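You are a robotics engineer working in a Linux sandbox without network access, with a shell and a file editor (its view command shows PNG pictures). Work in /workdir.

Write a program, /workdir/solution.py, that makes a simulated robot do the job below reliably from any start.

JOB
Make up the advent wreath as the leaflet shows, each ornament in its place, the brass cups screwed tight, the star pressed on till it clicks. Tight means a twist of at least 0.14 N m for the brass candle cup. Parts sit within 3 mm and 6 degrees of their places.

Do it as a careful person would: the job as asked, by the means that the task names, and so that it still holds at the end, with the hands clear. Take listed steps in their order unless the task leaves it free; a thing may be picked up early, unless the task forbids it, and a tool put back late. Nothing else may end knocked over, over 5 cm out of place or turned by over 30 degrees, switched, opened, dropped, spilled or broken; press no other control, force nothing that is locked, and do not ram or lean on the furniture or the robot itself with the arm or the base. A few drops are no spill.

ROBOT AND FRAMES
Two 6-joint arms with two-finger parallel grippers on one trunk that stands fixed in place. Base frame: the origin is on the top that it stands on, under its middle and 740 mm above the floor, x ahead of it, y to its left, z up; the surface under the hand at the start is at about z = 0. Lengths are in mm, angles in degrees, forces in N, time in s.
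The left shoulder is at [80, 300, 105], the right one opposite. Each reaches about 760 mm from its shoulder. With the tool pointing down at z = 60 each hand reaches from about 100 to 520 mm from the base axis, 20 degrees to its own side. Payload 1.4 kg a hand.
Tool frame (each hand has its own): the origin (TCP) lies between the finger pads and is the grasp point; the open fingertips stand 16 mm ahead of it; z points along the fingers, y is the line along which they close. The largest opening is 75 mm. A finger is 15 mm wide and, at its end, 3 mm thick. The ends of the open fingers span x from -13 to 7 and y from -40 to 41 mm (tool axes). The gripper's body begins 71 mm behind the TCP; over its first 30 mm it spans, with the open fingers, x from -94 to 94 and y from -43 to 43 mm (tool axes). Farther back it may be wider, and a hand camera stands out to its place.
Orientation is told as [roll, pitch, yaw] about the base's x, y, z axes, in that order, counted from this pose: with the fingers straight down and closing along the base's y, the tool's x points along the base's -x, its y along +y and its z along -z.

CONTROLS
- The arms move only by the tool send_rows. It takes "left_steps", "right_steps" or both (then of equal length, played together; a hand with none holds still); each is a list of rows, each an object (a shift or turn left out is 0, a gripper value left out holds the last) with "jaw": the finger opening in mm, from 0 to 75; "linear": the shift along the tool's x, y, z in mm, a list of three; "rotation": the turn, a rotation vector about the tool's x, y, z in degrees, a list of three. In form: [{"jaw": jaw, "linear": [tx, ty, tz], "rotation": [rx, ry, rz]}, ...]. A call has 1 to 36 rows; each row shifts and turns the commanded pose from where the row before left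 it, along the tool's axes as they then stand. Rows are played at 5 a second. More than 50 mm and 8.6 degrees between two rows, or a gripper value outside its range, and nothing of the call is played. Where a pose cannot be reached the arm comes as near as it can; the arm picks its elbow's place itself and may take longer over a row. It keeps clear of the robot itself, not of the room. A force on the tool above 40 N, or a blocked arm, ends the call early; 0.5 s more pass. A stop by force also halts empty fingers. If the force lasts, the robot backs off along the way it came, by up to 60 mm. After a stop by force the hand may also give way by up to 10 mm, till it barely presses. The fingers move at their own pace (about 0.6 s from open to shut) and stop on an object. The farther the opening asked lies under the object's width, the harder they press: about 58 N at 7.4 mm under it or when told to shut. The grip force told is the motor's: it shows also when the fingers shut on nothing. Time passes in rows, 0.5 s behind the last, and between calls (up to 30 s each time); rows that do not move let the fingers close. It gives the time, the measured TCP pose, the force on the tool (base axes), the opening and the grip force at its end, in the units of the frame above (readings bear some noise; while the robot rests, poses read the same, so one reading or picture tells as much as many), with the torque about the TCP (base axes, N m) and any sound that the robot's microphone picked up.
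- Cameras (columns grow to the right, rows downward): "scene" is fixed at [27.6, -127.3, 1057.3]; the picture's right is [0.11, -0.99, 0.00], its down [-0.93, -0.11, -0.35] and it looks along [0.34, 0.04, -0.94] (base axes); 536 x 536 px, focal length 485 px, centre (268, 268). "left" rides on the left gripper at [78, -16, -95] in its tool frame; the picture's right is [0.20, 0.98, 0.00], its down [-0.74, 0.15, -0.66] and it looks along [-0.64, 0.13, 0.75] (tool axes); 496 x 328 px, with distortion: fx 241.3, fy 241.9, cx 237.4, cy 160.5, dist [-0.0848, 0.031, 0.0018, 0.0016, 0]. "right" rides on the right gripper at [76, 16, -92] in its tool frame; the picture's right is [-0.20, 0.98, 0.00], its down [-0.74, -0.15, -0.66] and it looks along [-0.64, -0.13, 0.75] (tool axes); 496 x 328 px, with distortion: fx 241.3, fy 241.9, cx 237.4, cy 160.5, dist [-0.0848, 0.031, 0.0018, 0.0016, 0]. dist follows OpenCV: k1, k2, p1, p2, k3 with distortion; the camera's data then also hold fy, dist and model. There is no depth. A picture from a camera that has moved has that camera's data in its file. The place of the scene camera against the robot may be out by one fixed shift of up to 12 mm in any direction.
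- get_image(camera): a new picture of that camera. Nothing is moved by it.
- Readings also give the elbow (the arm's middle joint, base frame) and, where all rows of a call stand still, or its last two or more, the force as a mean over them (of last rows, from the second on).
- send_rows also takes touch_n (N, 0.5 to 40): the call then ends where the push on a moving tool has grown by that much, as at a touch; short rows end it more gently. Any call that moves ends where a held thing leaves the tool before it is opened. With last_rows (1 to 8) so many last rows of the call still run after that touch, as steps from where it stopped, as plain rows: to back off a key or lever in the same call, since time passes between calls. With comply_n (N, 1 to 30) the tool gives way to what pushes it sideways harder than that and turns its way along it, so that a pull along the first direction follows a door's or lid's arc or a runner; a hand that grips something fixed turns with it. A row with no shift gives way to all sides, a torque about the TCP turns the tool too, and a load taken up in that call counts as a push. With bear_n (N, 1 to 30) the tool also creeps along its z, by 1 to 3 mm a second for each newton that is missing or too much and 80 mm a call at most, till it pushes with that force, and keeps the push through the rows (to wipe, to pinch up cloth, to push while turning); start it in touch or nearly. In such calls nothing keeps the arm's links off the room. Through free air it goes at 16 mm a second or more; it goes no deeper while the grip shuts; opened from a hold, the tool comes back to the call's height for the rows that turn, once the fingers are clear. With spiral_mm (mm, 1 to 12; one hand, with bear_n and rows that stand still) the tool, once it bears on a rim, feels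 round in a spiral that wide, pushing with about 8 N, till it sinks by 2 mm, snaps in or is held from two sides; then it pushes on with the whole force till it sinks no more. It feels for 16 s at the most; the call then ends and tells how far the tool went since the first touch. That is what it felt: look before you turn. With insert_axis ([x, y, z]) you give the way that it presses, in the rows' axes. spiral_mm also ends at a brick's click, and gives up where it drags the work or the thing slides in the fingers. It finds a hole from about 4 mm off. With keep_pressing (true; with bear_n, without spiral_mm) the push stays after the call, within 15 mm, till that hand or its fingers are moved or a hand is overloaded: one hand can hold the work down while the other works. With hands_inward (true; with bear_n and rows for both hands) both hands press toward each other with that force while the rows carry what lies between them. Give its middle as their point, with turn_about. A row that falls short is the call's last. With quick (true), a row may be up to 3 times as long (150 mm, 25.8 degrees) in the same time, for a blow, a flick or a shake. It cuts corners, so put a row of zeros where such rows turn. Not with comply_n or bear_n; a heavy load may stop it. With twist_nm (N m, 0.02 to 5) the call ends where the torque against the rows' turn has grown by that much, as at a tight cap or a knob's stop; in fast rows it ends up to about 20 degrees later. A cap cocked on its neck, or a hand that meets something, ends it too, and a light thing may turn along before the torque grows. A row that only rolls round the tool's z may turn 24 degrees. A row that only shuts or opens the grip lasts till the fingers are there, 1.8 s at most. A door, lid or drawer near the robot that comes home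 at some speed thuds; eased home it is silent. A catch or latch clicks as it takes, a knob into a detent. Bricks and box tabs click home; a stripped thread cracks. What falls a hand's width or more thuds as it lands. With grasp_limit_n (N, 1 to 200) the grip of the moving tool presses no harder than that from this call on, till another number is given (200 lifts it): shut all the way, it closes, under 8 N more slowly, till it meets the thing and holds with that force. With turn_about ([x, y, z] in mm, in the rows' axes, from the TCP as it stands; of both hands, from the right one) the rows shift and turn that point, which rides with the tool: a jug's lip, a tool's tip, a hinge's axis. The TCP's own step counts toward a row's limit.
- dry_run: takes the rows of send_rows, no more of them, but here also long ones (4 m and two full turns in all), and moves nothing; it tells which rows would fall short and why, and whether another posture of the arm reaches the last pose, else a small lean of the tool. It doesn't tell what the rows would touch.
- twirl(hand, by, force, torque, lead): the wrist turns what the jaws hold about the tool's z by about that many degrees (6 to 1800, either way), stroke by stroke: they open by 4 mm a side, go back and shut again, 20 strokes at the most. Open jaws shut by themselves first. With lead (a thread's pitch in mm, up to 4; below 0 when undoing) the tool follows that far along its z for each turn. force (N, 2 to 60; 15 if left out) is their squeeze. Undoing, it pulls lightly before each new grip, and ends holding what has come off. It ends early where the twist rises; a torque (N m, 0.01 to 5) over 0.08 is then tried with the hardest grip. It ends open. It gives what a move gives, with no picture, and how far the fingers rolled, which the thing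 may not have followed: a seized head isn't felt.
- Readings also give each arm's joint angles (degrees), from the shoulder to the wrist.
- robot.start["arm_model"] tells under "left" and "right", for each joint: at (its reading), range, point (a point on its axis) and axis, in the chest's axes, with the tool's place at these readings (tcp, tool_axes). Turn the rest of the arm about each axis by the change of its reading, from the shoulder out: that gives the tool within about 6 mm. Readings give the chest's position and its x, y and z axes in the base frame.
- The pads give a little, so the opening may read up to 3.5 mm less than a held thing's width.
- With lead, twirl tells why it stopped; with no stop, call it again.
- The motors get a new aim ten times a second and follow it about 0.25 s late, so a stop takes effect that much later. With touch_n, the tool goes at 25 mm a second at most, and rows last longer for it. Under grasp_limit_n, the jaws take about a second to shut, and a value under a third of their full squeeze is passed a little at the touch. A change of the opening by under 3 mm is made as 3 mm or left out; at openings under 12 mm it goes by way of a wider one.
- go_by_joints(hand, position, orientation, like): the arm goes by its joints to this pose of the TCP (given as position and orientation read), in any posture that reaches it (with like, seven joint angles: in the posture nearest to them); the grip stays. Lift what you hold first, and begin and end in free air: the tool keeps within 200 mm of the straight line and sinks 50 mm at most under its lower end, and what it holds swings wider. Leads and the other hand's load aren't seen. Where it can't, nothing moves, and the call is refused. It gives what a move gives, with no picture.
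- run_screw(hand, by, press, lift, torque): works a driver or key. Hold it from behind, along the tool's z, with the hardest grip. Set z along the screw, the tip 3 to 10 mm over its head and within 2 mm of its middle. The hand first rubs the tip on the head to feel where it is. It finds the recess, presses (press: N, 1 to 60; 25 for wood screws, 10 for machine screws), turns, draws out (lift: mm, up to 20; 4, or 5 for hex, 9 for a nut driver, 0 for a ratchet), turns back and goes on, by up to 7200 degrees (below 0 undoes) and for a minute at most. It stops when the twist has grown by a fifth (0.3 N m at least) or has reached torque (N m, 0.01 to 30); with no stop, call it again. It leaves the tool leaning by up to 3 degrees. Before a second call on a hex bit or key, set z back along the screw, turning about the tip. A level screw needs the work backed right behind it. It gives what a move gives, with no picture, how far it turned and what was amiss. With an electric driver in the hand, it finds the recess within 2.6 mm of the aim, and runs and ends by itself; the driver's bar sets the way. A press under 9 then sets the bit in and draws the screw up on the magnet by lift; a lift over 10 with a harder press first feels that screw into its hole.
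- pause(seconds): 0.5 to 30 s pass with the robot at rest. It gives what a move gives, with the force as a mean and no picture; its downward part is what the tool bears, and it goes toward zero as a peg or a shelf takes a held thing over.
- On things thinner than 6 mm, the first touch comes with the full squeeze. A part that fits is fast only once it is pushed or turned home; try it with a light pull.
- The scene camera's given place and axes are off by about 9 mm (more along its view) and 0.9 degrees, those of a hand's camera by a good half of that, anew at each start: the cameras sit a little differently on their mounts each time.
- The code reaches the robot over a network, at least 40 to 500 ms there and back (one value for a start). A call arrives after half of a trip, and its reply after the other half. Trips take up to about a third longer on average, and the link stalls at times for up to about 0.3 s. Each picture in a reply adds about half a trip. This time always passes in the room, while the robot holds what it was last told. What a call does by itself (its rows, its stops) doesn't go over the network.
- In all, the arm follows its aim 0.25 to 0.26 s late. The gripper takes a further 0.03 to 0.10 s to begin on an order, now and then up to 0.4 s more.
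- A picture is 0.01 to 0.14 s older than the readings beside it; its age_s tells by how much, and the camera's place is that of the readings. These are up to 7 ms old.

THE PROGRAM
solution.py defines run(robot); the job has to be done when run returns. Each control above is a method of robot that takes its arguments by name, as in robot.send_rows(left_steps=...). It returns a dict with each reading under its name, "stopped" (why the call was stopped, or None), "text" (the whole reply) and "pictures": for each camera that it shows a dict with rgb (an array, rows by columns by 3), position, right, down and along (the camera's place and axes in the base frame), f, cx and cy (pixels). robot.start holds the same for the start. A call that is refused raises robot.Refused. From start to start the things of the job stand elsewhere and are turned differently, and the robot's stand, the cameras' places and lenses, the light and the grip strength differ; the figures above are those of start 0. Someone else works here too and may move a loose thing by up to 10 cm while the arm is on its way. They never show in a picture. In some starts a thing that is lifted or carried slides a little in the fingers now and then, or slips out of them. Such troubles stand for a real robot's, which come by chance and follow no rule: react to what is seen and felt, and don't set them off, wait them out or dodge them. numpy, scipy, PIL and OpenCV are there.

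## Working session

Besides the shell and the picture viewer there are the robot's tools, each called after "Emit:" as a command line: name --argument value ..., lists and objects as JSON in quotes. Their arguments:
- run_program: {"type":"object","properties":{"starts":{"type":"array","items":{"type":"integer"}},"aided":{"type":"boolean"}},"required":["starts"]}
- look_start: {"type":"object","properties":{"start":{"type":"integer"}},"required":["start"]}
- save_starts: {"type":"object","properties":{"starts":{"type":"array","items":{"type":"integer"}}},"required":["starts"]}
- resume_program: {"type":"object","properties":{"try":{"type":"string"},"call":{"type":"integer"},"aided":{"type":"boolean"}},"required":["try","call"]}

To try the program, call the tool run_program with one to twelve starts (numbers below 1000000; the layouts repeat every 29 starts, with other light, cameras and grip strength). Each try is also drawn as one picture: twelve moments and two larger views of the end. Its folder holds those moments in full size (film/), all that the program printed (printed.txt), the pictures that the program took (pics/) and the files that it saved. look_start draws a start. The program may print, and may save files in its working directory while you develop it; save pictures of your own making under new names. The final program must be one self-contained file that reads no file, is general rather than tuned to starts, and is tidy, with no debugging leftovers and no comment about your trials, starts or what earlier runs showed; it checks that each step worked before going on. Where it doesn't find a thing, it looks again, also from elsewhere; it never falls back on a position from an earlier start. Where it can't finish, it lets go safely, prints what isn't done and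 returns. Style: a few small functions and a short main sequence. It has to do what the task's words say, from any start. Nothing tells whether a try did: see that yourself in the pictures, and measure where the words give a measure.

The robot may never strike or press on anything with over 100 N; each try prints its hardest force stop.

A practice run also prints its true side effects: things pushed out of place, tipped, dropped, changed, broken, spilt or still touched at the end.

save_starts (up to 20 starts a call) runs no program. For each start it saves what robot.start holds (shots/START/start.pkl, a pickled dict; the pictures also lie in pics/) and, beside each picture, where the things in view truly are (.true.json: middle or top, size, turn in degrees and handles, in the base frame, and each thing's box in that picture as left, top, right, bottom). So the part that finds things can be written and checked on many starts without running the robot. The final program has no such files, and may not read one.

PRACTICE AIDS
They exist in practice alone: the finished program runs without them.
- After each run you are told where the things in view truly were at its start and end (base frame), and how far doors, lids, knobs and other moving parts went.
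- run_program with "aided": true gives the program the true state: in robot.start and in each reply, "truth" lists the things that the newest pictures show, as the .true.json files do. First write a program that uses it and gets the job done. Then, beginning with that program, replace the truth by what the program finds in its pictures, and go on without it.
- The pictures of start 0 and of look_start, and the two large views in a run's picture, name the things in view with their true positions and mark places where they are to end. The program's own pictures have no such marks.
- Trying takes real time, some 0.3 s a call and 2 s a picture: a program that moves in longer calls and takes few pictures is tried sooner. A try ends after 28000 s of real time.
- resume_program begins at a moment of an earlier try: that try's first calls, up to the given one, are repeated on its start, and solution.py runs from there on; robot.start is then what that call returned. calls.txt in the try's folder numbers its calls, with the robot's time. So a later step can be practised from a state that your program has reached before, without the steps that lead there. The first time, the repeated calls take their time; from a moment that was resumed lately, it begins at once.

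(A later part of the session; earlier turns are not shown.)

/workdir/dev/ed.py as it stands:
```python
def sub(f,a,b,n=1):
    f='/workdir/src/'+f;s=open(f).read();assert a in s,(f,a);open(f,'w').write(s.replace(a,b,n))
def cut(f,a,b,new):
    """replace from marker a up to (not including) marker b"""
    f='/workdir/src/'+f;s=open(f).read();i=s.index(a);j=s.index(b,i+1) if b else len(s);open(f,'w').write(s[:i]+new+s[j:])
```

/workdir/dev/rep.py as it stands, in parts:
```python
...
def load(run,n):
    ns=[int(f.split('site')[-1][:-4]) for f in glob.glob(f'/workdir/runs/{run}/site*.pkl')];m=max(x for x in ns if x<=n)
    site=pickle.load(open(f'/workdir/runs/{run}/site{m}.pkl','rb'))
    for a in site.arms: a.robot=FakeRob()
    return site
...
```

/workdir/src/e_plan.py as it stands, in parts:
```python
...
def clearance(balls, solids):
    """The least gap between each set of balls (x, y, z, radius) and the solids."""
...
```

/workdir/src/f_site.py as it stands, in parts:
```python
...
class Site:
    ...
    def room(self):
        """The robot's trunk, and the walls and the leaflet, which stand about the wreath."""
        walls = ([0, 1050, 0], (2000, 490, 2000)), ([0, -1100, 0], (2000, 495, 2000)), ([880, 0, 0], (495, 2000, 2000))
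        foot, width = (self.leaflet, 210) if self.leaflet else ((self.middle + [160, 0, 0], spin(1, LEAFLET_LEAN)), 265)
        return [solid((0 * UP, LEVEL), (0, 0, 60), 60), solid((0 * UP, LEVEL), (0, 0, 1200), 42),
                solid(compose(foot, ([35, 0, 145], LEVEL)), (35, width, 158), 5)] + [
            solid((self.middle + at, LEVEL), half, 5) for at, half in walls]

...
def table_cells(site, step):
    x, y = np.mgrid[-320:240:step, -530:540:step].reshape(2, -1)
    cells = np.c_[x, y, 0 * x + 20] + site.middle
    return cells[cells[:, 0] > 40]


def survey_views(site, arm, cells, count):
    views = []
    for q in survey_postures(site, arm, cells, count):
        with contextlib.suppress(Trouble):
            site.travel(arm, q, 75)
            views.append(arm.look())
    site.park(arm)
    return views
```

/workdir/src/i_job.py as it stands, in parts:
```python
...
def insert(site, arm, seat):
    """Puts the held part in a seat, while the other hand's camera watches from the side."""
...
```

View /workdir/runs/036_start104/film.png

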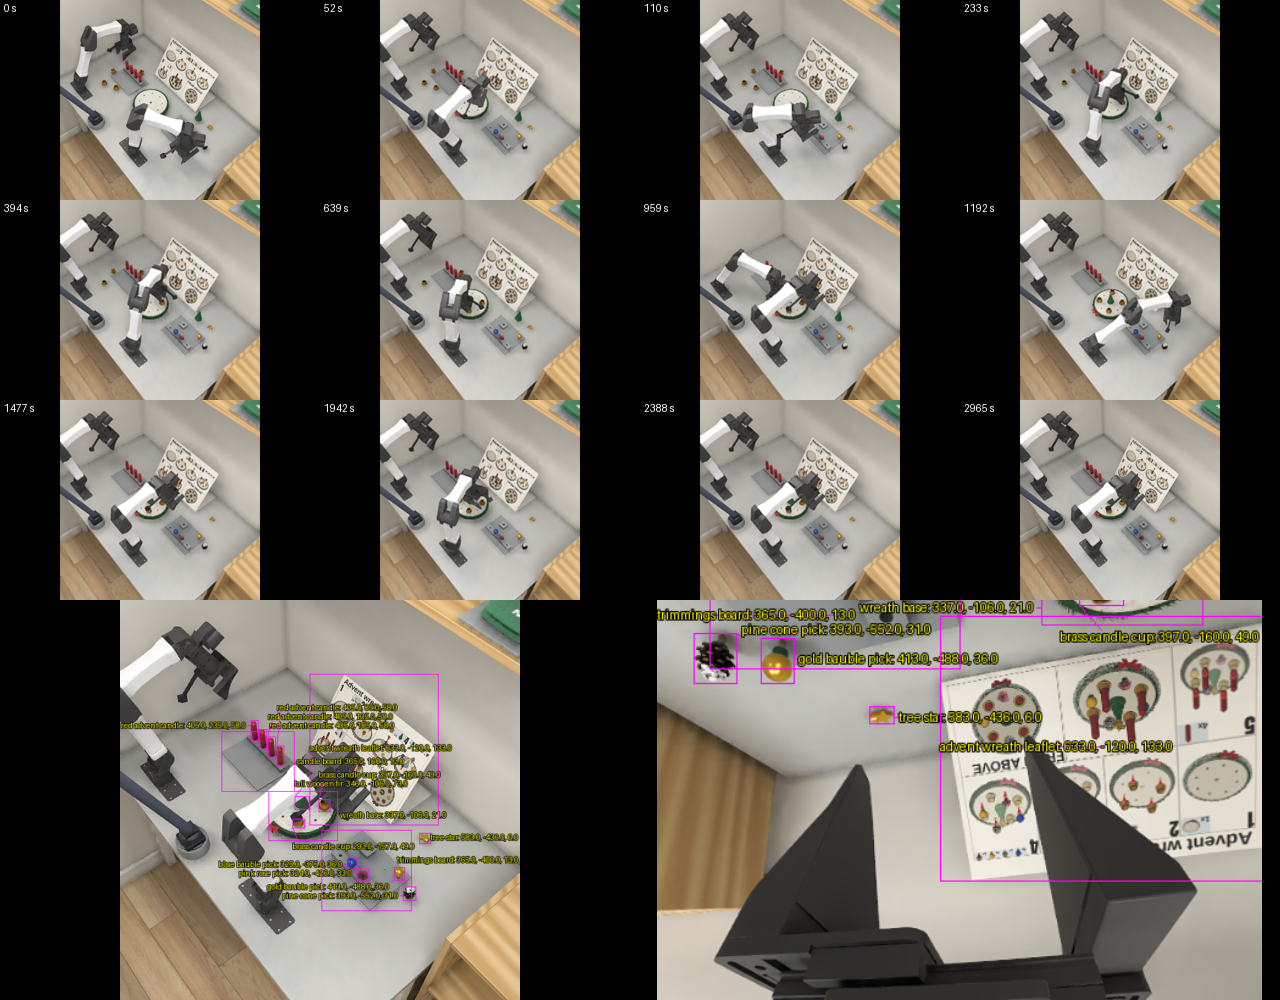

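```bash
cd /workdir; grep -n "table_cells" src/*.py dev/*.py | cut -c1-170; cat dev/mk.py; cat dev/sum.sh; wc -l dev/hook.py; cat dev/hook.py | head -150
```

```text
src/f_site.py:195:def table_cells(site, step):
src/g_find.py:186:    cells, views = table_cells(site, 35), {arm: [] for arm in site.arms}
src/h_grasp.py:231:    cells = table_cells(site, 20) * [1, 1, 0]
dev/cn3.py:3:s=first('030_start1');s.parts=[];s.boards=[];cells=table_cells(s,35);a=s.arms[0]
dev/cn3.py:10:    s=first(f'030_start{n}');s.parts=[];s.boards=[];cells=table_cells(s,35)
dev/det.py:10:    cells=table_cells(s,35)
dev/det2.py:14:    s=first(f'{sys.argv[1]}_start{n}');s.parts=[];s.boards=[];cells=table_cells(s,35)
dev/sv2.py:9:cells=table_cells(site,35);t0=time.process_time()
"""writes the development stub, with a frozen copy of the sources: mk.py [RUN CALL]"""
import sys
body="i_job.run(rob:=Rob(robot))"
if len(sys.argv)>2: body=f"site=restore(robot,'{sys.argv[1]}',{sys.argv[2]});rob=site.arms[0].robot;i_job.work(site)"
open('/workdir/solution.py','w').write(f"""import sys;sys.path.insert(0,'/workdir/dev')
from hook import *
import i_job,traceback
def run(robot):
    try: {body}
    except Exception: say(traceback.format_exc())
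    verdict(rob)
""")
#!/bin/bash
for d in $(ls -d /workdir/runs/$1* | sort -t t -k3 -n); do echo "=== $(basename $d) $(grep learnt $d/dev.txt | sed 's/.*\] //')"; grep -E "TROUBLE|VERDICT|Error|SLIP|no watch|stopped|heard|WREATH" $d/dev.txt | grep -v "'snap'" | sed -E 's/ f \[[^]]*\] t \[[^]]*\]//; s/TROUBLE//; s/.*(WREATH.*)/\1/' | uniq | cut -c1-${W:-120}; done
84 dev/hook.py
"""development logging: wraps the robot, records calls and views"""
import sys,pickle,numpy as np,time
sys.path.insert(0,'/workdir/src')
np.set_printoptions(precision=2,suppress=True,linewidth=220)
LOGF=None
def say(*a):
    global LOGF
    if LOGF is None: LOGF=open('dev.txt','w')
    print(*a,file=LOGF,flush=True)
class Rob:
    def __init__(s,robot): s._r=robot;s.start=robot.start;s.Refused=robot.Refused;s.n=0;s.truth={};s.last=[];s.note(robot.start);s.f=open('calls.pkl','wb');s.verbose=False
    def note(s,r):
        if 'truth' in r:
            s.all=r['truth']
            if r.get('pictures'): s.last=s.last[-8:]+[s.all]
            for t in r['truth']: s.truth[t['name']]=t
        if 'clock' in r: s.clock=r['clock']
    def __getattr__(s,name):
        if name=='all': raise AttributeError(name)
        def call(**k):
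            r=getattr(s._r,name)(**k);s.n+=name!='dry_run';s.note(r)
            pickle.dump((s.n,name,k,{a:b for a,b in r.items() if a!='pictures'}),s.f);s.f.flush()
            if name!='get_image':
                ex={a:b for a,b in r.items() if not a.startswith(('left_','right_','chest','left joints','right joints')) and a not in('text','pictures','truth','clock','head pan, tilt') and b is not None}
                if ex and 'torque grew' not in str(ex) or s.verbose:
                    side=k.get('hand') or ('left' if 'left_steps' in k else 'right')
                    say('   #',s.n,side,'f',r.get(side+'_ft_force'),'t',r.get(side+'_ft_torque'),'w',r.get(side+'_grip_width'),str(ex)[:110])
            return r
        return call
    def find(s,word): return [t for t in s.all if word in t['name']]
VF=None
def keep(view,rob,tag=''):
    global VF
    if VF is None: VF=open('views.pkl','wb')
    pickle.dump(dict(n=rob.n,tag=tag,side=view.arm.side,rgb=view.rgb,pose=view.pose,joints=view.joints,width=view.width,mount=view.arm.mount,tool=view.arm.pose,focal=view.focal,middle=view.middle,dist=view.dist,truth=getattr(rob,'all',None)),VF);VF.flush()
def loadall(f):
    o=[]
    with open(f,'rb') as h:
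        while True:
            try:o.append(pickle.load(h))
            except Exception:return o
NAMES={'cup':'brass candle cup','candle':'red advent candle','fir':'tall wooden fir','blue':'blue bauble pick','gold':'gold bauble pick','cone':'pine cone pick','rose':'pink rose pick','star':'tree star'}
MID=dict(cup=15,candle=50,fir=57,star=18,blue=28,gold=28,cone=31,rose=24.5)
def truth(site,part,foot=None):
    """true place (aided): measured minus true, and wreath motion"""
    rob=site.arms[0].robot
    if not hasattr(rob,'all'): return ''
    W=rob.truth.get('wreath base')
    if W is None: return ''
    a=np.radians(W['yaw']+90);c=np.array(W['centre'],float)+[8.7*np.cos(a),8.7*np.sin(a),0]
    if not hasattr(site,'w0'): site.w0=c,W['yaw'],np.r_[site.middle[:2]-c[:2],0]
    m=part.pose[0]+part.pose[1][:,2]*MID[part.kind];ts=[t for t in rob.all if t['name']==NAMES[part.kind]]
    d=c-site.w0[0];ws=' WREATH %s %s'%(d[:2].round(),W['yaw']-site.w0[1]) if np.linalg.norm(d)>1.5 or abs(W['yaw']-site.w0[1])>1 else ''
    if not ts: return '| unseen'+ws
    t=min(ts,key=lambda t:np.linalg.norm(t['centre']+site.w0[2]-m))
    return '| err %s tilt %s foot %s yaw %s'%((m-t['centre']-site.w0[2]).round(),t.get('tilt'),t['foot_top_z'][0],t['yaw'])+ws
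def checkpoint(site):
    rob=site.arms[0].robot;keepers=[(a.robot,a.reply,a.blind.masks) for a in site.arms]
    for a in site.arms: a.robot=a.reply=a.blind.masks=None
    pickle.dump(site,open(f'site{rob.n}.pkl','wb'))
    for a,k in zip(site.arms,keepers): a.robot,a.reply,a.blind.masks=k
    say('checkpoint',rob.n,'clock',rob.clock,'cpu %.0f'%time.process_time())
def restore(robot,run,n):
    import glob
    site=pickle.load(open(glob.glob(f'/workdir/runs/{run}*/site{n}.pkl')[0],'rb'));rob=Rob(robot);rob.n=n
    for a in site.arms: a.robot=rob;a.reply=robot.start
    for p in site.parts: p.turned=getattr(p,'turned',0)
    return site
def verdict(rob):
    """true final state, from all that was seen in the last views (aided)"""
    if not hasattr(rob,'all'): return
    T={}
    for ts in rob.last[-6:]:
        for t in ts: T[t['name'],tuple(np.round(np.array(t['centre'])/6))]=t
    W=[t for t in T.values() if t['name']=='wreath base']
    if not W: return say('VERDICT no wreath')
    W=W[0];a=np.radians(W['yaw']+90);c=np.array(W['centre'][:2])+8.7*np.array([np.cos(a),np.sin(a)]);bad=[]
    for k,seat,z in [('cup',s,34) for s in(1,3,5,7)]+[('candle',s,45) for s in(1,3,5,7)]+[('fir',8,16.5),('star',8,122),('blue',2,16.5),('cone',0,16.5),('rose',4,16.5),('gold',6,16.5)]:
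        p=c+(74*np.array([np.cos(a+seat*np.pi/4),np.sin(a+seat*np.pi/4)]) if seat<8 else 0);ts=[t for t in T.values() if t['name']==NAMES[k]]
        t=min(ts,key=lambda t:np.linalg.norm(t['centre'][:2]-p)) if ts else None
        if t is None: bad.append(f'{k}{seat} unseen');continue
        d=np.linalg.norm(t['centre'][:2]-p);y=(t['yaw']-W['yaw']+90)%180-90
        if d>2.7 or abs(t['foot_top_z'][0]-z)>.6 or t.get('tilt',0)>3 or k=='star' and abs(y)>3: bad.append(f"{k}{seat} off {d:.0f} z {t['foot_top_z'][0]} tilt {t.get('tilt')} yaw {y}")
    say('VERDICT',bad or 'OK','clock',rob.clock,'cpu %.0f'%time.process_time())
```

```bash
cd /workdir; python - <<'E'
import sys
sys.path.insert(0,'/workdir/dev')
from ed import *
cut('f_site.py','def table_cells(site, step):','def survey_views','''def table_cells(site, step, farther=0):
    """Points just above the table on both sides of the wreath, but not behind the leaflet."""
    x, y = np.mgrid[-320:240 + farther:step, -530 - farther:540 + farther:step].reshape(2, -1)
    cells = np.c_[x, y, 0 * x + 20] + site.middle
    free = clearance(np.c_[cells, 0 * x][:, None], np.array(site.room())) > 0
    return cells[free & (cells[:, 0] > 40) & ((x < 220) | (abs(y) > 170))]


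''')
E
sed -n 190,215p src/f_site.py; sed -n 178,200p src/g_find.py; ls runs | tail -30; ls runs/034_start72; cat dev/mc4.py
```

```text
    while left:
        order.append(left.pop(np.argmin([norm(q - order[-1]) for q in left])))
    return order[1:]


def table_cells(site, step, farther=0):
    """Points just above the table on both sides of the wreath, but not behind the leaflet."""
    x, y = np.mgrid[-320:240 + farther:step, -530 - farther:540 + farther:step].reshape(2, -1)
    cells = np.c_[x, y, 0 * x + 20] + site.middle
    free = clearance(np.c_[cells, 0 * x][:, None], np.array(site.room())) > 0
    return cells[free & (cells[:, 0] > 40) & ((x < 220) | (abs(y) > 170))]


def survey_views(site, arm, cells, count):
    views = []
    for q in survey_postures(site, arm, cells, count):
        with contextlib.suppress(Trouble):
            site.travel(arm, q, 75)
            views.append(arm.look())
    site.park(arm)
    return views
    site.parts = [part for i, part in enumerate(site.parts)
                  if sum(other.kind == part.kind for other in site.parts[:i]) < KINDS[part.kind].count]


def survey(site):
    """Finds all parts that are not on the wreath. While some are missing, it looks again from elsewhere."""
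    site.parts = [part for part in site.parts if part.seat is not None]
    site.unseen = True
    cells, views = table_cells(site, 35), {arm: [] for arm in site.arms}
    for inner, nearest in ((120, 110), (-60, 0), (-60, 0)):
        for arm in site.arms:
            own = cells[((cells - site.middle)[:, 1] * arm.sign > inner) & (cells[:, 0] > nearest)]
            if site.missing():
                views[arm] += survey_views(site, arm, own, 7)
                take_stock(site, arm, views[arm], own)
    site.unseen = False
033_start19
033_start20
033_start24
033_start27
033_start5
034_start10
034_start15
034_start19
034_start21
034_start24
034_start26
034_start28
034_start58
034_start69
034_start70
034_start72
034_start81
035_start72
036_start100
036_start101
036_start102
036_start103
036_start104
036_start105
036_start106
036_start107
036_start108
036_start109
036_start110
036_start111
calls.pkl
calls.txt
dev.txt
film.png
printed.txt
site167.pkl
site261.pkl
site343.pkl
site431.pkl
site474.pkl
site531.pkl
site567.pkl
site608.pkl
site668.pkl
site706.pkl
site747.pkl
site75.pkl
site782.pkl
site813.pkl
site850.pkl
solution.py
from rep import *
import time
Site.note=lambda s,*a:None
run=sys.argv[1];k=0
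for run,n,kind,pose,sp,lv,tilt in pickle.load(open(f'/tmp/mc_{run}.pkl','rb')):
    if kind=='cup' and tilt>60 and (k:=k+1)<=int(sys.argv[2]):
        site=load(run,n);site.unseen=False;own=[p for p in site.parts if p.kind==kind and p.seat is None][0];own.pose=pose;own.floor=-99
        goal=seated(site,*undone(site)[0]);print('\n',own.pose[0].round(),round(own.tilt),end=': ')
        for _ in range(4):
            t=time.process_time()
            try: way,place=plan_way(site,[own],goal)
            except Trouble: print('FAIL');break
            print(f"{way.arm.side} g{(GRIPS[kind]+SNUG_GRIPS[kind]).index(way.grip)} sp {way.spare:.0f} lean {np.degrees(np.arctan2(-way.hold[1][2, 0], -way.hold[1][2, 2])):.0f} -> {'goal' if place is goal else (place.pose[0].round(),round(place.tilt))}",'%.0fs'%(time.process_time()-t),end=' | ',flush=True)
            if place is goal: break
            own.pose=at_rest(place).pose
```

```bash
cd /workdir; python - <<'E'
import sys
sys.path.insert(0,'/workdir/dev')
from ed import *
sub('g_find.py','''it looks again from elsewhere."""''','''it looks again from elsewhere and farther out."""''',1)
sub('g_find.py','''    cells, views = table_cells(site, 35), {arm: [] for arm in site.arms}
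    for inner, nearest in ((120, 110), (-60, 0), (-60, 0)):
        for arm in site.arms:
''','''    views = {arm: [] for arm in site.arms}
    for inner, nearest, farther in ((120, 110, 0), (-60, 0, 70), (-60, 0, 140)):
        cells = table_cells(site, 35, farther)
        for arm in site.arms:
''',1)
E
cat dev/rep.py; cat dev/mc1.py; cat runs/036_start104/calls.txt | awk 'NR>1{d=$2-p; if(d>25) print NR,$2,d} {p=$2}' | head -40
```

```text
"""replays logged views on a checkpoint"""
from crops import *
from i_job import *
import glob,hook
class FakeRob: n=0
def load(run,n):
    ns=[int(f.split('site')[-1][:-4]) for f in glob.glob(f'/workdir/runs/{run}/site*.pkl')];m=max(x for x in ns if x<=n)
    site=pickle.load(open(f'/workdir/runs/{run}/site{m}.pkl','rb'))
    for a in site.arms: a.robot=FakeRob()
    return site
def view_of(site,d):
    v=mkview(d);v.arm=site.arms[d['side']=='right'];v.arm.read_q=d['joints'];v.arm.lag=np.zeros(6);v.arm.width=d['width'];return v
def over(v,parts,P,half,size=400,reach=2,others=None):
    im,M=crop(v,P,half,size);T=lambda p:tuple(np.round((M@[p[0],p[1],1])*16).astype(int))
    for part in parts:
        u=unhidden(v,part,others or parts)
        for c,r,pts,px,n in outline(u,part):
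            for p in px: cv2.circle(im,T(p),10,(255,255,0),-1,cv2.LINE_AA,4)
        for p in edge_points(u,part,reach)[1]: cv2.circle(im,T(p),10,(255,0,255),-1,cv2.LINE_AA,4)
    return im
def show(*a): print(*a)
Site.note=lambda s,*a:print(*a)
Site.truth=lambda *a:''
"""mc1.py RUN n : how often a part at rest somewhere cannot be taken"""
from rep import *
import time
run,N=sys.argv[1],int(sys.argv[2]);rng=np.random.default_rng(int(run.split('start')[1]))
ns=sorted(int(f.split('site')[-1][:-4]) for f in glob.glob(f'/workdir/runs/{run}/site*.pkl'))
Site.note=lambda s,*a:None;out=[]
for step in (1,4,5,7,8,11):
    site=load(run,ns[step]);kind,seat=STEPS[step];site.unseen=False
    own=[p for p in site.parts if p.kind==kind and p.seat is None][0];site.parts.remove(own);goal=seated(site,kind,seat)
    res=[]
    while len(res)<N:
        share=rng.choice([0,rng.uniform(0,1),1],p=[.4,.45,.15]);pt=own.core*(1-share)+goal.core*share+rng.normal(0,45,3)
        tilt=rng.choice([t for t in KINDS[kind].tilts if t>60 or kind=='cup' and t==0]);lv=site.level(pt)
        p=resting(kind,tilt,rng.uniform(0,360),pt,lv);corners=put(p.pose,np.vstack([q for _,q,_ in p.shape]))
        S=np.array(site.room()+site.ground()+site.things()+[s for a in site.arms for s in arm_base(a)])
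        if clearance(np.c_[corners,0*corners[:,0]],S)<-0.6 or lv==26 or lv==34 and norm((corners-site.wreath[0])[:,:2]).max()>125: continue
        site.parts.append(p);ch=chances(site,p);sp=max(v.max() for v in ch.values());site.parts.remove(p)
        res.append((sp,lv,tilt));out.append((run,ns[step],kind,p.pose,sp,lv,tilt))
    res=np.array(res);print(run,kind,'fail',[(int(lv),int(((res[:,0]<1)&(res[:,1]==lv)).sum()),int((res[:,1]==lv).sum())) for lv in (0,8,34)],flush=True)
pickle.dump(out,open(f'/tmp/mc_{run}.pkl','wb'))
```

```bash
cd /workdir; python dev/mk.py; cat solution.py; cd dev; python - <<'E'
from rep import *
site=load('034_start72',75)
for f in (0,70,140):
    c=table_cells(site,35,f)-site.middle;print(f,len(c),c.min(0),c.max(0))
E
```

```text
import sys;sys.path.insert(0,'/workdir/dev')
from hook import *
import i_job,traceback
def run(robot):
    try: i_job.run(rob:=Rob(robot))
    except Exception: say(traceback.format_exc())
    verdict(rob)
0 453 [-285. -530.   20.] [205. 520.  20.]
70 508 [-285. -565.   20.] [275. 520.  20.]
140 552 [-285. -565.   20.] [345. 520.  20.]
```

Emit:
run_program --starts '[104,116,117,118,119,120,121,122,123,124,125,126]' --aided true

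```text
start 104: the program ran to its end; ended at 1700 s after 851 calls; force stops 0; side effects: none; picture: runs/037_start104/film.png
truly, at the start (base frame, mm): wreath base middle [337.0, -106.0, 21.0], turned -92.0 degrees; red advent candle middle [405.0, 235.0, 58.0], turned -90.0 degrees; red advent candle middle [405.0, 185.0, 58.0], turned -90.0 degrees; red advent candle middle [405.0, 135.0, 58.0], turned -90.0 degrees; red advent candle middle [405.0, 85.0, 58.0], turned -90.0 degrees; gold bauble pick middle [413.0, -488.0, 36.0], turned 47.0 degrees; pine cone pick middle [393.0, -552.0, 31.0], turned 83.0 degrees; blue bauble pick middle [325.0, -375.0, 36.0], turned -90.0 degrees; tall wooden fir middle [505.0, -386.0, 57.0], turned 155.0 degrees; brass candle cup middle [317.0, 285.0, 18.0], turned -3.0 degrees; brass candle cup middle [210.0, 238.0, 15.0], turned 143.0 degrees; brass candle cup middle [248.0, 150.0, 15.0], turned 96.0 degrees; brass candle cup middle [463.0, 150.0, 19.0], turned -118.0 degrees; tree star middle [529.0, -468.0, 6.0], turned 164.0 degrees; candle board middle [365.0, 160.0, 13.0], turned -90.0 degrees; trimmings board middle [365.0, -400.0, 13.0], turned -90.0 degrees
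truly, at the end (base frame, mm): wreath base middle [337.0, -106.0, 21.0], turned -92.0 degrees; red advent candle middle [293.0, -157.0, 95.0], turned -111.0 degrees; red advent candle middle [400.0, -55.0, 95.0], turned -79.0 degrees; red advent candle middle [295.0, -52.0, 95.0], turned -133.0 degrees; red advent candle middle [397.0, -160.0, 95.0], turned -117.0 degrees; pink rose pick middle [274.0, -103.0, 41.0], turned 74.0 degrees; gold bauble pick middle [345.0, -180.0, 44.0], turned -148.0 degrees; pine cone pick middle [420.0, -109.0, 47.0], turned 163.0 degrees; blue bauble pick middle [349.0, -32.0, 44.0], turned -130.0 degrees; tall wooden fir middle [346.0, -107.0, 73.0], turned -159.0 degrees; brass candle cup middle [293.0, -157.0, 49.0], turned -126.0 degrees; brass candle cup middle [400.0, -55.0, 49.0], turned -168.0 degrees; brass candle cup middle [397.0, -160.0, 49.0], turned 44.0 degrees; brass candle cup middle [295.0, -52.0, 49.0], turned -169.0 degrees; tree star middle [346.0, -107.0, 140.0], turned 88.0 degrees; trimmings board middle [365.0, -400.0, 13.0], turned -90.0 degrees
The wreath is made up.

start 116: the program ran to its end; ended at 1960 s after 851 calls; force stops 0; side effects: none; picture: runs/037_start116/film.png
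truly, at the start (base frame, mm): wreath base middle [364.0, -28.0, 21.0], turned -90.0 degrees; red advent candle middle [405.0, 335.0, 58.0], turned -90.0 degrees; red advent candle middle [405.0, 285.0, 58.0], turned -90.0 degrees; red advent candle middle [405.0, 235.0, 58.0], turned -90.0 degrees; red advent candle middle [405.0, 185.0, 58.0], turned -90.0 degrees; pink rose pick middle [506.0, -386.0, 24.0], turned -55.0 degrees; gold bauble pick middle [503.0, -450.0, 28.0], turned 175.0 degrees; pine cone pick middle [515.0, -277.0, 31.0], turned 149.0 degrees; blue bauble pick middle [484.0, -187.0, 28.0], turned -8.0 degrees; tall wooden fir middle [405.0, -263.0, 66.0], turned -91.0 degrees; brass candle cup middle [296.0, 325.0, 23.0], turned -169.0 degrees; brass candle cup middle [229.0, 288.0, 15.0], turned 118.0 degrees; brass candle cup middle [375.0, 130.0, 15.0], turned 171.0 degrees; tree star middle [399.0, -375.0, 14.0], turned -23.0 degrees; candle board middle [365.0, 260.0, 13.0], turned -90.0 degrees; trimmings board middle [365.0, -300.0, 13.0], turned -90.0 degrees
truly, at the end (base frame, mm): wreath base middle [364.0, -28.0, 21.0], turned -90.0 degrees; red advent candle middle [321.0, -81.0, 95.0], turned -83.0 degrees; red advent candle middle [425.0, 25.0, 95.0], turned -54.0 degrees; red advent candle middle [320.0, 24.0, 95.0], turned -125.0 degrees; red advent candle middle [426.0, -80.0, 95.0], turned 142.0 degrees; pink rose pick middle [301.0, -28.0, 41.0], turned 36.0 degrees; gold bauble pick middle [372.0, -90.0, 45.0], turned 153.0 degrees; pine cone pick middle [447.0, -28.0, 47.0], turned -128.0 degrees; blue bauble pick middle [373.0, 46.0, 44.0], turned -95.0 degrees; tall wooden fir middle [373.0, -28.0, 73.0], turned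 -150.0 degrees; brass candle cup middle [321.0, -81.0, 49.0], turned 103.0 degrees; brass candle cup middle [321.0, 24.0, 49.0], turned -36.0 degrees; brass candle cup middle [425.0, 25.0, 49.0], turned 143.0 degrees; brass candle cup middle [426.0, -80.0, 49.0], turned 139.0 degrees; tree star middle [373.0, -28.0, 140.0], turned 90.0 degrees; trimmings board middle [365.0, -300.0, 13.0], turned -90.0 degrees
The wreath is made up.

start 117: the program ran to its end; ended at 1756 s after 845 calls; force stops 0; side effects: none; picture: runs/037_start117/film.png
truly, at the start (base frame, mm): wreath base middle [358.0, 44.0, 21.0], turned -90.0 degrees; red advent candle middle [405.0, 385.0, 58.0], turned -90.0 degrees; red advent candle middle [405.0, 335.0, 58.0], turned -90.0 degrees; red advent candle middle [405.0, 285.0, 58.0], turned -90.0 degrees; red advent candle middle [405.0, 235.0, 58.0], turned -90.0 degrees; pink rose pick middle [324.0, -276.0, 33.0], turned -90.0 degrees; gold bauble pick middle [339.0, -376.0, 28.0], turned 75.0 degrees; pine cone pick middle [489.0, -402.0, 31.0], turned 175.0 degrees; blue bauble pick middle [325.0, -225.0, 36.0], turned -90.0 degrees; tall wooden fir middle [492.0, -241.0, 57.0], turned 179.0 degrees; brass candle cup middle [234.0, 318.0, 15.0], turned -141.0 degrees; brass candle cup middle [306.0, 447.0, 15.0], turned 70.0 degrees; brass candle cup middle [213.0, 391.0, 15.0], turned 104.0 degrees; brass candle cup middle [504.0, 317.0, 15.0], turned -25.0 degrees; tree star middle [421.0, -352.0, 12.0], turned -172.0 degrees; trimmings board middle [365.0, -250.0, 13.0], turned -90.0 degrees
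truly, at the end (base frame, mm): wreath base middle [358.0, 44.0, 21.0], turned -90.0 degrees; red advent candle middle [419.0, -8.0, 95.0], turned -62.0 degrees; red advent candle middle [314.0, -8.0, 95.0], turned -62.0 degrees; red advent candle middle [419.0, 97.0, 95.0], turned -27.0 degrees; red advent candle middle [315.0, 97.0, 95.0], turned -112.0 degrees; pink rose pick middle [292.0, 43.0, 41.0], turned -94.0 degrees; gold bauble pick middle [367.0, -30.0, 44.0], turned -59.0 degrees; pine cone pick middle [441.0, 45.0, 47.0], turned -81.0 degrees; blue bauble pick middle [367.0, 118.0, 44.0], turned -24.0 degrees; tall wooden fir middle [367.0, 45.0, 73.0], turned -162.0 degrees; brass candle cup middle [315.0, -8.0, 49.0], turned 116.0 degrees; brass candle cup middle [419.0, -8.0, 49.0], turned 46.0 degrees; brass candle cup middle [420.0, 97.0, 49.0], turned -9.0 degrees; brass candle cup middle [315.0, 97.0, 49.0], turned -126.0 degrees; tree star middle [367.0, 45.0, 140.0], turned 89.0 degrees; trimmings board middle [365.0, -250.0, 13.0], turned -90.0 degrees
The wreath is made up.

start 118: the program ran to its end; ended at 1723 s after 871 calls; force stops 0; side effects: none; picture: runs/037_start118/film.png
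truly, at the start (base frame, mm): wreath base middle [290.0, -49.0, 21.0], turned -99.0 degrees; red advent candle middle [355.0, 285.0, 58.0], turned -90.0 degrees; red advent candle middle [355.0, 235.0, 58.0], turned -90.0 degrees; red advent candle middle [355.0, 185.0, 58.0], turned -90.0 degrees; red advent candle middle [355.0, 135.0, 58.0], turned -90.0 degrees; pink rose pick middle [274.0, -376.0, 33.0], turned -90.0 degrees; gold bauble pick middle [446.0, -243.0, 28.0], turned -141.0 degrees; blue bauble pick middle [275.0, -325.0, 36.0], turned -90.0 degrees; tall wooden fir middle [448.0, -335.0, 57.0], turned -177.0 degrees; brass candle cup middle [168.0, 324.0, 15.0], turned 163.0 degrees; brass candle cup middle [158.0, 187.0, 15.0], turned -152.0 degrees; brass candle cup middle [256.0, 368.0, 15.0], turned 153.0 degrees; brass candle cup middle [453.0, 243.0, 15.0], turned -115.0 degrees; tree star middle [393.0, -463.0, 11.0], turned -2.0 degrees; trimmings board middle [315.0, -350.0, 13.0], turned -90.0 degrees; candle board middle [315.0, 210.0, 13.0], turned -90.0 degrees
truly, at the end (base frame, mm): wreath base middle [290.0, -49.0, 21.0], turned -99.0 degrees; red advent candle middle [240.0, -94.0, 95.0], turned -84.0 degrees; red advent candle middle [359.0, -7.0, 95.0], turned -47.0 degrees; red advent candle middle [256.0, 10.0, 95.0], turned -131.0 degrees; red advent candle middle [343.0, -110.0, 95.0], turned -124.0 degrees; pink rose pick middle [228.0, -38.0, 41.0], turned 88.0 degrees; gold bauble pick middle [289.0, -123.0, 44.0], turned -88.0 degrees; pine cone pick middle [373.0, -61.0, 47.0], turned 152.0 degrees; blue bauble pick middle [311.0, 23.0, 44.0], turned 43.0 degrees; tall wooden fir middle [300.0, -50.0, 73.0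], turned -44.0 degrees; brass candle cup middle [256.0, 10.0, 49.0], turned 155.0 degrees; brass candle cup middle [359.0, -6.0, 49.0], turned 165.0 degrees; brass candle cup middle [240.0, -94.0, 49.0], turned 120.0 degrees; brass candle cup middle [344.0, -110.0, 49.0], turned -106.0 degrees; tree star middle [300.0, -50.0, 140.0], turned 82.0 degrees; trimmings board middle [315.0, -350.0, 13.0], turned -90.0 degrees
The wreath is made up.

start 119: the program ran to its end; ended at 2346 s after 1024 calls; force stops 0; side effects: none; picture: runs/037_start119/film.png
truly, at the start (base frame, mm): wreath base middle [360.0, -49.0, 21.0], turned -96.0 degrees; red advent candle middle [405.0, 285.0, 58.0], turned -90.0 degrees; red advent candle middle [405.0, 235.0, 58.0], turned -90.0 degrees; red advent candle middle [405.0, 185.0, 58.0], turned -90.0 degrees; red advent candle middle [405.0, 135.0, 58.0], turned -90.0 degrees; pink rose pick middle [320.0, -372.0, 33.0], turned -91.0 degrees; gold bauble pick middle [323.0, -271.0, 36.0], turned -91.0 degrees; pine cone pick middle [320.0, -421.0, 39.0], turned -91.0 degrees; blue bauble pick middle [397.0, -536.0, 28.0], turned 60.0 degrees; tall wooden fir middle [519.0, -423.0, 57.0], turned -8.0 degrees; brass candle cup middle [296.0, 303.0, 23.0], turned -157.0 degrees; brass candle cup middle [230.0, 181.0, 15.0], turned 4.0 degrees; brass candle cup middle [301.0, 223.0, 23.0], turned 86.0 degrees; brass candle cup middle [516.0, 306.0, 15.0], turned 111.0 degrees; tree star middle [491.0, -259.0, 6.0], turned 108.0 degrees; trimmings board middle [362.0, -347.0, 13.0], turned -91.0 degrees
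truly, at the end (base frame, mm): wreath base middle [360.0, -49.0, 21.0], turned -96.0 degrees; red advent candle middle [322.0, 8.0, 95.0], turned -149.0 degrees; red advent candle middle [426.0, -3.0, 95.0], turned 170.0 degrees; red advent candle middle [311.0, -96.0, 95.0], turned 157.0 degrees; red advent candle middle [416.0, -107.0, 95.0], turned -100.0 degrees; pink rose pick middle [296.0, -41.0, 41.0], turned 91.0 degrees; gold bauble pick middle [361.0, -123.0, 44.0], turned -97.0 degrees; pine cone pick middle [443.0, -58.0, 47.0], turned -92.0 degrees; blue bauble pick middle [377.0, 24.0, 44.0], turned 49.0 degrees; tall wooden fir middle [369.0, -50.0, 73.0], turned 50.0 degrees; brass candle cup middle [311.0, -96.0, 49.0], turned 103.0 degrees; brass candle cup middle [415.0, -107.0, 49.0], turned -39.0 degrees; brass candle cup middle [427.0, -3.0, 49.0], turned 0.0 degrees; brass candle cup middle [322.0, 8.0, 49.0], turned 36.0 degrees; tree star middle [369.0, -50.0, 140.0], turned 84.0 degrees; trimmings board middle [362.0, -347.0, 13.0], turned -91.0 degrees
The wreath is made up.

start 120: the program ran to its end; ended at 1870 s after 916 calls; force stops 0; side effects: none; picture: runs/037_start120/film.png
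truly, at the start (base frame, mm): wreath base middle [272.0, 4.0, 21.0], turned -87.0 degrees; red advent candle middle [355.0, 335.0, 58.0], turned -90.0 degrees; red advent candle middle [355.0, 285.0, 58.0], turned -90.0 degrees; red advent candle middle [355.0, 235.0, 58.0], turned -90.0 degrees; red advent candle middle [355.0, 185.0, 58.0], turned -90.0 degrees; pink rose pick middle [272.0, -326.0, 33.0], turned -90.0 degrees; gold bauble pick middle [273.0, -225.0, 36.0], turned -90.0 degrees; pine cone pick middle [436.0, -184.0, 31.0], turned 87.0 degrees; blue bauble pick middle [375.0, -396.0, 36.0], turned 8.0 degrees; tall wooden fir middle [353.0, -260.0, 65.0], turned -90.0 degrees; brass candle cup middle [248.0, 357.0, 23.0], turned 123.0 degrees; brass candle cup middle [163.0, 298.0, 15.0], turned -78.0 degrees; brass candle cup middle [275.0, 292.0, 23.0], turned 110.0 degrees; brass candle cup middle [457.0, 291.0, 15.0], turned -85.0 degrees; tree star middle [444.0, -351.0, 6.0], turned -26.0 degrees; candle board middle [315.0, 260.0, 13.0], turned -90.0 degrees
truly, at the end (base frame, mm): wreath base middle [272.0, 4.0, 21.0], turned -87.0 degrees; red advent candle middle [336.0, -44.0, 95.0], turned -96.0 degrees; red advent candle middle [232.0, -50.0, 95.0], turned -88.0 degrees; red advent candle middle [330.0, 60.0, 95.0], turned -58.0 degrees; red advent candle middle [226.0, 54.0, 95.0], turned -117.0 degrees; pink rose pick middle [209.0, 2.0, 41.0], turned 89.0 degrees; gold bauble pick middle [286.0, -69.0, 44.0], turned -74.0 degrees; pine cone pick middle [355.0, 9.0, 47.0], turned -172.0 degrees; blue bauble pick middle [277.0, 78.0, 44.0], turned -29.0 degrees; tall wooden fir middle [281.0, 5.0, 73.0], turned -40.0 degrees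; brass candle cup middle [337.0, -44.0, 49.0], turned 30.0 degrees; brass candle cup middle [226.0, 54.0, 49.0], turned 76.0 degrees; brass candle cup middle [232.0, -50.0, 49.0], turned 133.0 degrees; brass candle cup middle [331.0, 60.0, 49.0], turned -67.0 degrees; tree star middle [281.0, 5.0, 140.0], turned 93.0 degrees; trimmings board middle [313.0, -300.0, 13.0], turned -90.0 degrees
The wreath is made up.

start 121: the program ran to its end; ended at 1737 s after 865 calls; force stops 0; side effects: none; picture: runs/037_start121/film.png
truly, at the start (base frame, mm): wreath base middle [315.0, -66.0, 21.0], turned -90.0 degrees; red advent candle middle [405.0, 285.0, 58.0], turned -90.0 degrees; red advent candle middle [405.0, 235.0, 58.0], turned -90.0 degrees; red advent candle middle [405.0, 185.0, 58.0], turned -90.0 degrees; red advent candle middle [405.0, 135.0, 58.0], turned -90.0 degrees; pink rose pick middle [494.0, -369.0, 24.0], turned -110.0 degrees; gold bauble pick middle [325.0, -275.0, 36.0], turned -90.0 degrees; pine cone pick middle [325.0, -425.0, 39.0], turned -90.0 degrees; blue bauble pick middle [377.0, -362.0, 19.0], turned -149.0 degrees; tall wooden fir middle [501.0, -454.0, 57.0], turned -121.0 degrees; brass candle cup middle [314.0, 244.0, 23.0], turned 127.0 degrees; brass candle cup middle [200.0, 170.0, 15.0], turned 78.0 degrees; brass candle cup middle [325.0, 185.0, 23.0], turned -90.0 degrees; brass candle cup middle [492.0, 151.0, 15.0], turned 74.0 degrees; tree star middle [445.0, -249.0, 12.0], turned -84.0 degrees; trimmings board middle [365.0, -350.0, 13.0], turned -90.0 degrees
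truly, at the end (base frame, mm): wreath base middle [315.0, -65.0, 21.0], turned -89.0 degrees; red advent candle middle [272.0, -118.0, 95.0], turned -77.0 degrees; red advent candle middle [376.0, -13.0, 95.0], turned -51.0 degrees; red advent candle middle [271.0, -13.0, 95.0], turned -119.0 degrees; red advent candle middle [377.0, -117.0, 95.0], turned -104.0 degrees; pink rose pick middle [251.0, -68.0, 41.0], turned -22.0 degrees; gold bauble pick middle [325.0, -139.0, 44.0], turned -78.0 degrees; pine cone pick middle [398.0, -64.0, 47.0], turned -79.0 degrees; blue bauble pick middle [324.0, 8.0, 44.0], turned -15.0 degrees; tall wooden fir middle [324.0, -65.0, 73.0], turned 24.0 degrees; brass candle cup middle [376.0, -13.0, 49.0], turned 155.0 degrees; brass candle cup middle [377.0, -117.0, 49.0], turned 29.0 degrees; brass candle cup middle [272.0, -118.0, 49.0], turned -64.0 degrees; brass candle cup middle [271.0, -14.0, 49.0], turned -23.0 degrees; tree star middle [324.0, -65.0, 140.0], turned -90.0 degrees; trimmings board middle [365.0, -350.0, 13.0], turned -90.0 degrees
The wreath is made up.

start 122: the program ran to its end; ended at 1688 s after 848 calls; force stops 0; side effects: none; picture: runs/037_start122/film.png
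truly, at the start (base frame, mm): wreath base middle [281.0, -87.0, 21.0], turned -87.0 degrees; red advent candle middle [355.0, 235.0, 58.0], turned -90.0 degrees; red advent candle middle [355.0, 185.0, 58.0], turned -90.0 degrees; red advent candle middle [355.0, 135.0, 58.0], turned -90.0 degrees; red advent candle middle [355.0, 85.0, 58.0], turned -90.0 degrees; pink rose pick middle [267.0, -435.0, 33.0], turned -86.0 degrees; gold bauble pick middle [447.0, -283.0, 28.0], turned 136.0 degrees; pine cone pick middle [353.0, -501.0, 39.0], turned -42.0 degrees; blue bauble pick middle [443.0, -498.0, 28.0], turned -44.0 degrees; tall wooden fir middle [438.0, -358.0, 57.0], turned 110.0 degrees; brass candle cup middle [157.0, 147.0, 15.0], turned 62.0 degrees; brass candle cup middle [275.0, 185.0, 23.0], turned -90.0 degrees; brass candle cup middle [271.0, 267.0, 23.0], turned 7.0 degrees; brass candle cup middle [446.0, 105.0, 15.0], turned -74.0 degrees; tree star middle [349.0, -442.0, 26.0], turned -86.0 degrees; trimmings board middle [306.0, -406.0, 13.0], turned -86.0 degrees
truly, at the end (base frame, mm): wreath base middle [281.0, -87.0, 21.0], turned -87.0 degrees; red advent candle middle [240.0, -141.0, 95.0], turned -138.0 degrees; red advent candle middle [340.0, -32.0, 95.0], turned -107.0 degrees; red advent candle middle [236.0, -36.0, 95.0], turned -138.0 degrees; red advent candle middle [345.0, -137.0, 95.0], turned -144.0 degrees; pink rose pick middle [218.0, -90.0, 41.0], turned 74.0 degrees; gold bauble pick middle [294.0, -160.0, 44.0], turned -155.0 degrees; pine cone pick middle [364.0, -83.0, 47.0], turned 107.0 degrees; blue bauble pick middle [287.0, -13.0, 44.0], turned 41.0 degrees; tall wooden fir middle [290.0, -86.0,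 73.0], turned 75.0 degrees; brass candle cup middle [345.0, -136.0, 49.0], turned 25.0 degrees; brass candle cup middle [340.0, -32.0, 49.0], turned -43.0 degrees; brass candle cup middle [240.0, -141.0, 49.0], turned -100.0 degrees; brass candle cup middle [236.0, -37.0, 49.0], turned -49.0 degrees; tree star middle [290.0, -86.0, 140.0], turned -88.0 degrees; trimmings board middle [306.0, -406.0, 13.0], turned -86.0 degrees
The wreath is made up.

start 123: the program ran to its end; ended at 1720 s after 904 calls; force stops 0; side effects: none; picture: runs/037_start123/film.png
truly, at the start (base frame, mm): wreath base middle [356.0, 55.0, 21.0], turned -88.0 degrees; red advent candle middle [405.0, 385.0, 58.0], turned -90.0 degrees; red advent candle middle [405.0, 335.0, 58.0], turned -90.0 degrees; red advent candle middle [405.0, 285.0, 58.0], turned -90.0 degrees; red advent candle middle [405.0, 235.0, 58.0], turned -90.0 degrees; pink rose pick middle [505.0, -248.0, 24.0], turned -134.0 degrees; gold bauble pick middle [317.0, -182.0, 36.0], turned -93.0 degrees; pine cone pick middle [389.0, -359.0, 39.0], turned -52.0 degrees; blue bauble pick middle [493.0, -167.0, 28.0], turned 143.0 degrees; tall wooden fir middle [395.0, -221.0, 65.0], turned -93.0 degrees; brass candle cup middle [210.0, 287.0, 15.0], turned 16.0 degrees; brass candle cup middle [367.0, 456.0, 15.0], turned 9.0 degrees; brass candle cup middle [212.0, 455.0, 15.0], turned -77.0 degrees; brass candle cup middle [492.0, 241.0, 15.0], turned 73.0 degrees; tree star middle [447.0, -326.0, 10.0], turned 104.0 degrees; candle board middle [365.0, 310.0, 13.0], turned -90.0 degrees
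truly, at the end (base frame, mm): wreath base middle [355.0, 55.0, 21.0], turned -88.0 degrees; red advent candle middle [311.0, 106.0, 95.0], turned -135.0 degrees; red advent candle middle [314.0, 1.0, 95.0], turned -70.0 degrees; red advent candle middle [416.0, 109.0, 95.0], turned -120.0 degrees; red advent candle middle [418.0, 5.0, 95.0], turned -163.0 degrees; pink rose pick middle [290.0, 52.0, 41.0], turned -60.0 degrees; gold bauble pick middle [367.0, -18.0, 44.0], turned -82.0 degrees; pine cone pick middle [438.0, 58.0, 47.0], turned 33.0 degrees; blue bauble pick middle [362.0, 129.0, 44.0], turned 84.0 degrees; tall wooden fir middle [365.0, 55.0, 73.0], turned -87.0 degrees; brass candle cup middle [416.0, 109.0, 49.0], turned -64.0 degrees; brass candle cup middle [419.0, 5.0, 49.0], turned -55.0 degrees; brass candle cup middle [314.0, 2.0, 49.0], turned -176.0 degrees; brass candle cup middle [311.0, 106.0, 49.0], turned -16.0 degrees; tree star middle [365.0, 55.0, 140.0], turned 92.0 degrees; trimmings board middle [353.0, -259.0, 13.0], turned -93.0 degrees
The wreath is made up.

start 124: the program ran to its end; ended at 1809 s after 903 calls; force stops 0; side effects: none; picture: runs/037_start124/film.png
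truly, at the start (base frame, mm): wreath base middle [340.0, -77.0, 21.0], turned -88.0 degrees; red advent candle middle [416.0, 293.0, 58.0], turned -91.0 degrees; red advent candle middle [414.0, 243.0, 58.0], turned -91.0 degrees; red advent candle middle [413.0, 193.0, 58.0], turned -91.0 degrees; red advent candle middle [412.0, 143.0, 58.0], turned -91.0 degrees; pink rose pick middle [492.0, -248.0, 24.0], turned -113.0 degrees; gold bauble pick middle [325.0, -275.0, 36.0], turned -90.0 degrees; blue bauble pick middle [490.0, -342.0, 28.0], turned 95.0 degrees; tall wooden fir middle [406.0, -310.0, 65.0], turned -84.0 degrees; brass candle cup middle [279.0, 272.0, 19.0], turned 62.0 degrees; brass candle cup middle [203.0, 293.0, 15.0], turned -175.0 degrees; brass candle cup middle [299.0, 207.0, 23.0], turned 34.0 degrees; brass candle cup middle [429.0, 86.0, 15.0], turned 115.0 degrees; tree star middle [334.0, -473.0, 10.0], turned 29.0 degrees; trimmings board middle [365.0, -350.0, 13.0], turned -90.0 degrees; candle board middle [374.0, 219.0, 13.0], turned -91.0 degrees
truly, at the end (base frame, mm): wreath base middle [340.0, -77.0, 21.0], turned -89.0 degrees; red advent candle middle [298.0, -130.0, 95.0], turned -95.0 degrees; red advent candle middle [400.0, -23.0, 95.0], turned -64.0 degrees; red advent candle middle [295.0, -25.0, 95.0], turned -115.0 degrees; red advent candle middle [403.0, -127.0, 95.0], turned -106.0 degrees; pink rose pick middle [276.0, -80.0, 41.0], turned -36.0 degrees; gold bauble pick middle [351.0, -150.0, 44.0], turned -85.0 degrees; pine cone pick middle [423.0, -75.0, 47.0], turned 156.0 degrees; blue bauble pick middle [347.0, -2.0, 44.0], turned 145.0 degrees; tall wooden fir middle [350.0, -76.0, 73.0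], turned -46.0 degrees; brass candle cup middle [296.0, -25.0, 49.0], turned 51.0 degrees; brass candle cup middle [400.0, -23.0, 49.0], turned 80.0 degrees; brass candle cup middle [298.0, -130.0, 49.0], turned 46.0 degrees; brass candle cup middle [403.0, -127.0, 49.0], turned 30.0 degrees; tree star middle [350.0, -76.0, 140.0], turned 91.0 degrees; trimmings board middle [365.0, -350.0, 13.0], turned -90.0 degrees
The wreath is made up.

start 125: the program ran to its end; ended at 1776 s after 851 calls; force stops 0; side effects: none; picture: runs/037_start125/film.png
truly, at the start (base frame, mm): wreath base middle [358.0, 33.0, 21.0], turned -86.0 degrees; red advent candle middle [405.0, 385.0, 58.0], turned -90.0 degrees; red advent candle middle [405.0, 335.0, 58.0], turned -90.0 degrees; red advent candle middle [405.0, 285.0, 58.0], turned -90.0 degrees; red advent candle middle [405.0, 235.0, 58.0], turned -90.0 degrees; pink rose pick middle [324.0, -276.0, 33.0], turned -90.0 degrees; pine cone pick middle [491.0, -184.0, 31.0], turned -113.0 degrees; blue bauble pick middle [325.0, -225.0, 36.0], turned -90.0 degrees; tall wooden fir middle [460.0, -370.0, 57.0], turned 39.0 degrees; brass candle cup middle [224.0, 336.0, 15.0], turned 62.0 degrees; brass candle cup middle [291.0, 341.0, 23.0], turned -177.0 degrees; brass candle cup middle [237.0, 415.0, 15.0], turned -84.0 degrees; brass candle cup middle [449.0, 403.0, 23.0], turned -91.0 degrees; tree star middle [490.0, -286.0, 6.0], turned -138.0 degrees; trimmings board middle [365.0, -250.0, 13.0], turned -90.0 degrees; candle board middle [365.0, 310.0, 13.0], turned -90.0 degrees
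truly, at the end (base frame, mm): wreath base middle [358.0, 33.0, 21.0], turned -86.0 degrees; red advent candle middle [423.0, -15.0, 95.0], turned -58.0 degrees; red advent candle middle [319.0, -22.0, 95.0], turned -79.0 degrees; red advent candle middle [415.0, 89.0, 95.0], turned -28.0 degrees; red advent candle middle [311.0, 83.0, 95.0], turned -132.0 degrees; pink rose pick middle [292.0, 27.0, 41.0], turned -98.0 degrees; gold bauble pick middle [372.0, -40.0, 44.0], turned -75.0 degrees; pine cone pick middle [441.0, 39.0, 47.0], turned -29.0 degrees; blue bauble pick middle [362.0, 107.0, 44.0], turned -154.0 degrees; tall wooden fir middle [367.0, 34.0, 73.0], turned 178.0 degrees; brass candle cup middle [416.0, 90.0, 49.0], turned 89.0 degrees; brass candle cup middle [423.0, -15.0, 49.0], turned 180.0 degrees; brass candle cup middle [319.0, -22.0, 49.0], turned -124.0 degrees; brass candle cup middle [311.0, 82.0, 49.0], turned 103.0 degrees; tree star middle [367.0, 34.0, 140.0], turned -86.0 degrees; candle board middle [365.0, 310.0, 13.0], turned -90.0 degrees
The wreath is made up.

start 126: the program ran to its end; ended at 1850 s after 957 calls; force stops 0; side effects: none; picture: runs/037_start126/film.png
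truly, at the start (base frame, mm): wreath base middle [355.0, 3.0, 21.0], turned -94.0 degrees; red advent candle middle [405.0, 335.0, 58.0], turned -90.0 degrees; red advent candle middle [405.0, 285.0, 58.0], turned -90.0 degrees; red advent candle middle [405.0, 235.0, 58.0], turned -90.0 degrees; red advent candle middle [405.0, 185.0, 58.0], turned -90.0 degrees; pink rose pick middle [324.0, -326.0, 33.0], turned -90.0 degrees; gold bauble pick middle [443.0, -409.0, 36.0], turned -139.0 degrees; pine cone pick middle [521.0, -343.0, 31.0], turned 16.0 degrees; blue bauble pick middle [464.0, -187.0, 28.0], turned -65.0 degrees; tall wooden fir middle [371.0, -405.0, 65.0], turned 83.0 degrees; brass candle cup middle [244.0, 423.0, 15.0], turned -14.0 degrees; brass candle cup middle [220.0, 245.0, 15.0], turned 168.0 degrees; brass candle cup middle [325.0, 235.0, 23.0], turned -90.0 degrees; brass candle cup middle [326.0, 403.0, 15.0], turned -61.0 degrees; tree star middle [495.0, -249.0, 6.0], turned 10.0 degrees; trimmings board middle [365.0, -300.0, 13.0], turned -90.0 degrees
truly, at the end (base frame, mm): wreath base middle [355.0, 3.0, 21.0], turned -94.0 degrees; red advent candle middle [412.0, -54.0, 95.0], turned -76.0 degrees; red advent candle middle [308.0, -46.0, 95.0], turned -76.0 degrees; red advent candle middle [420.0, 51.0, 95.0], turned -44.0 degrees; red advent candle middle [315.0, 58.0, 95.0], turned -111.0 degrees; pink rose pick middle [291.0, 9.0, 41.0], turned 93.0 degrees; gold bauble pick middle [359.0, -72.0, 44.0], turned -78.0 degrees; pine cone pick middle [438.0, -3.0, 47.0], turned 104.0 degrees; blue bauble pick middle [369.0, 76.0, 44.0], turned -63.0 degrees; tall wooden fir middle [364.0, 2.0, 73.0], turned -149.0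 degrees; brass candle cup middle [308.0, -46.0, 49.0], turned -124.0 degrees; brass candle cup middle [316.0, 58.0, 49.0], turned -160.0 degrees; brass candle cup middle [420.0, 51.0, 49.0], turned -43.0 degrees; brass candle cup middle [413.0, -54.0, 49.0], turned -177.0 degrees; tree star middle [364.0, 2.0, 140.0], turned -94.0 degrees; trimmings board middle [365.0, -300.0, 13.0], turned -90.0 degrees
The wreath is made up.
```

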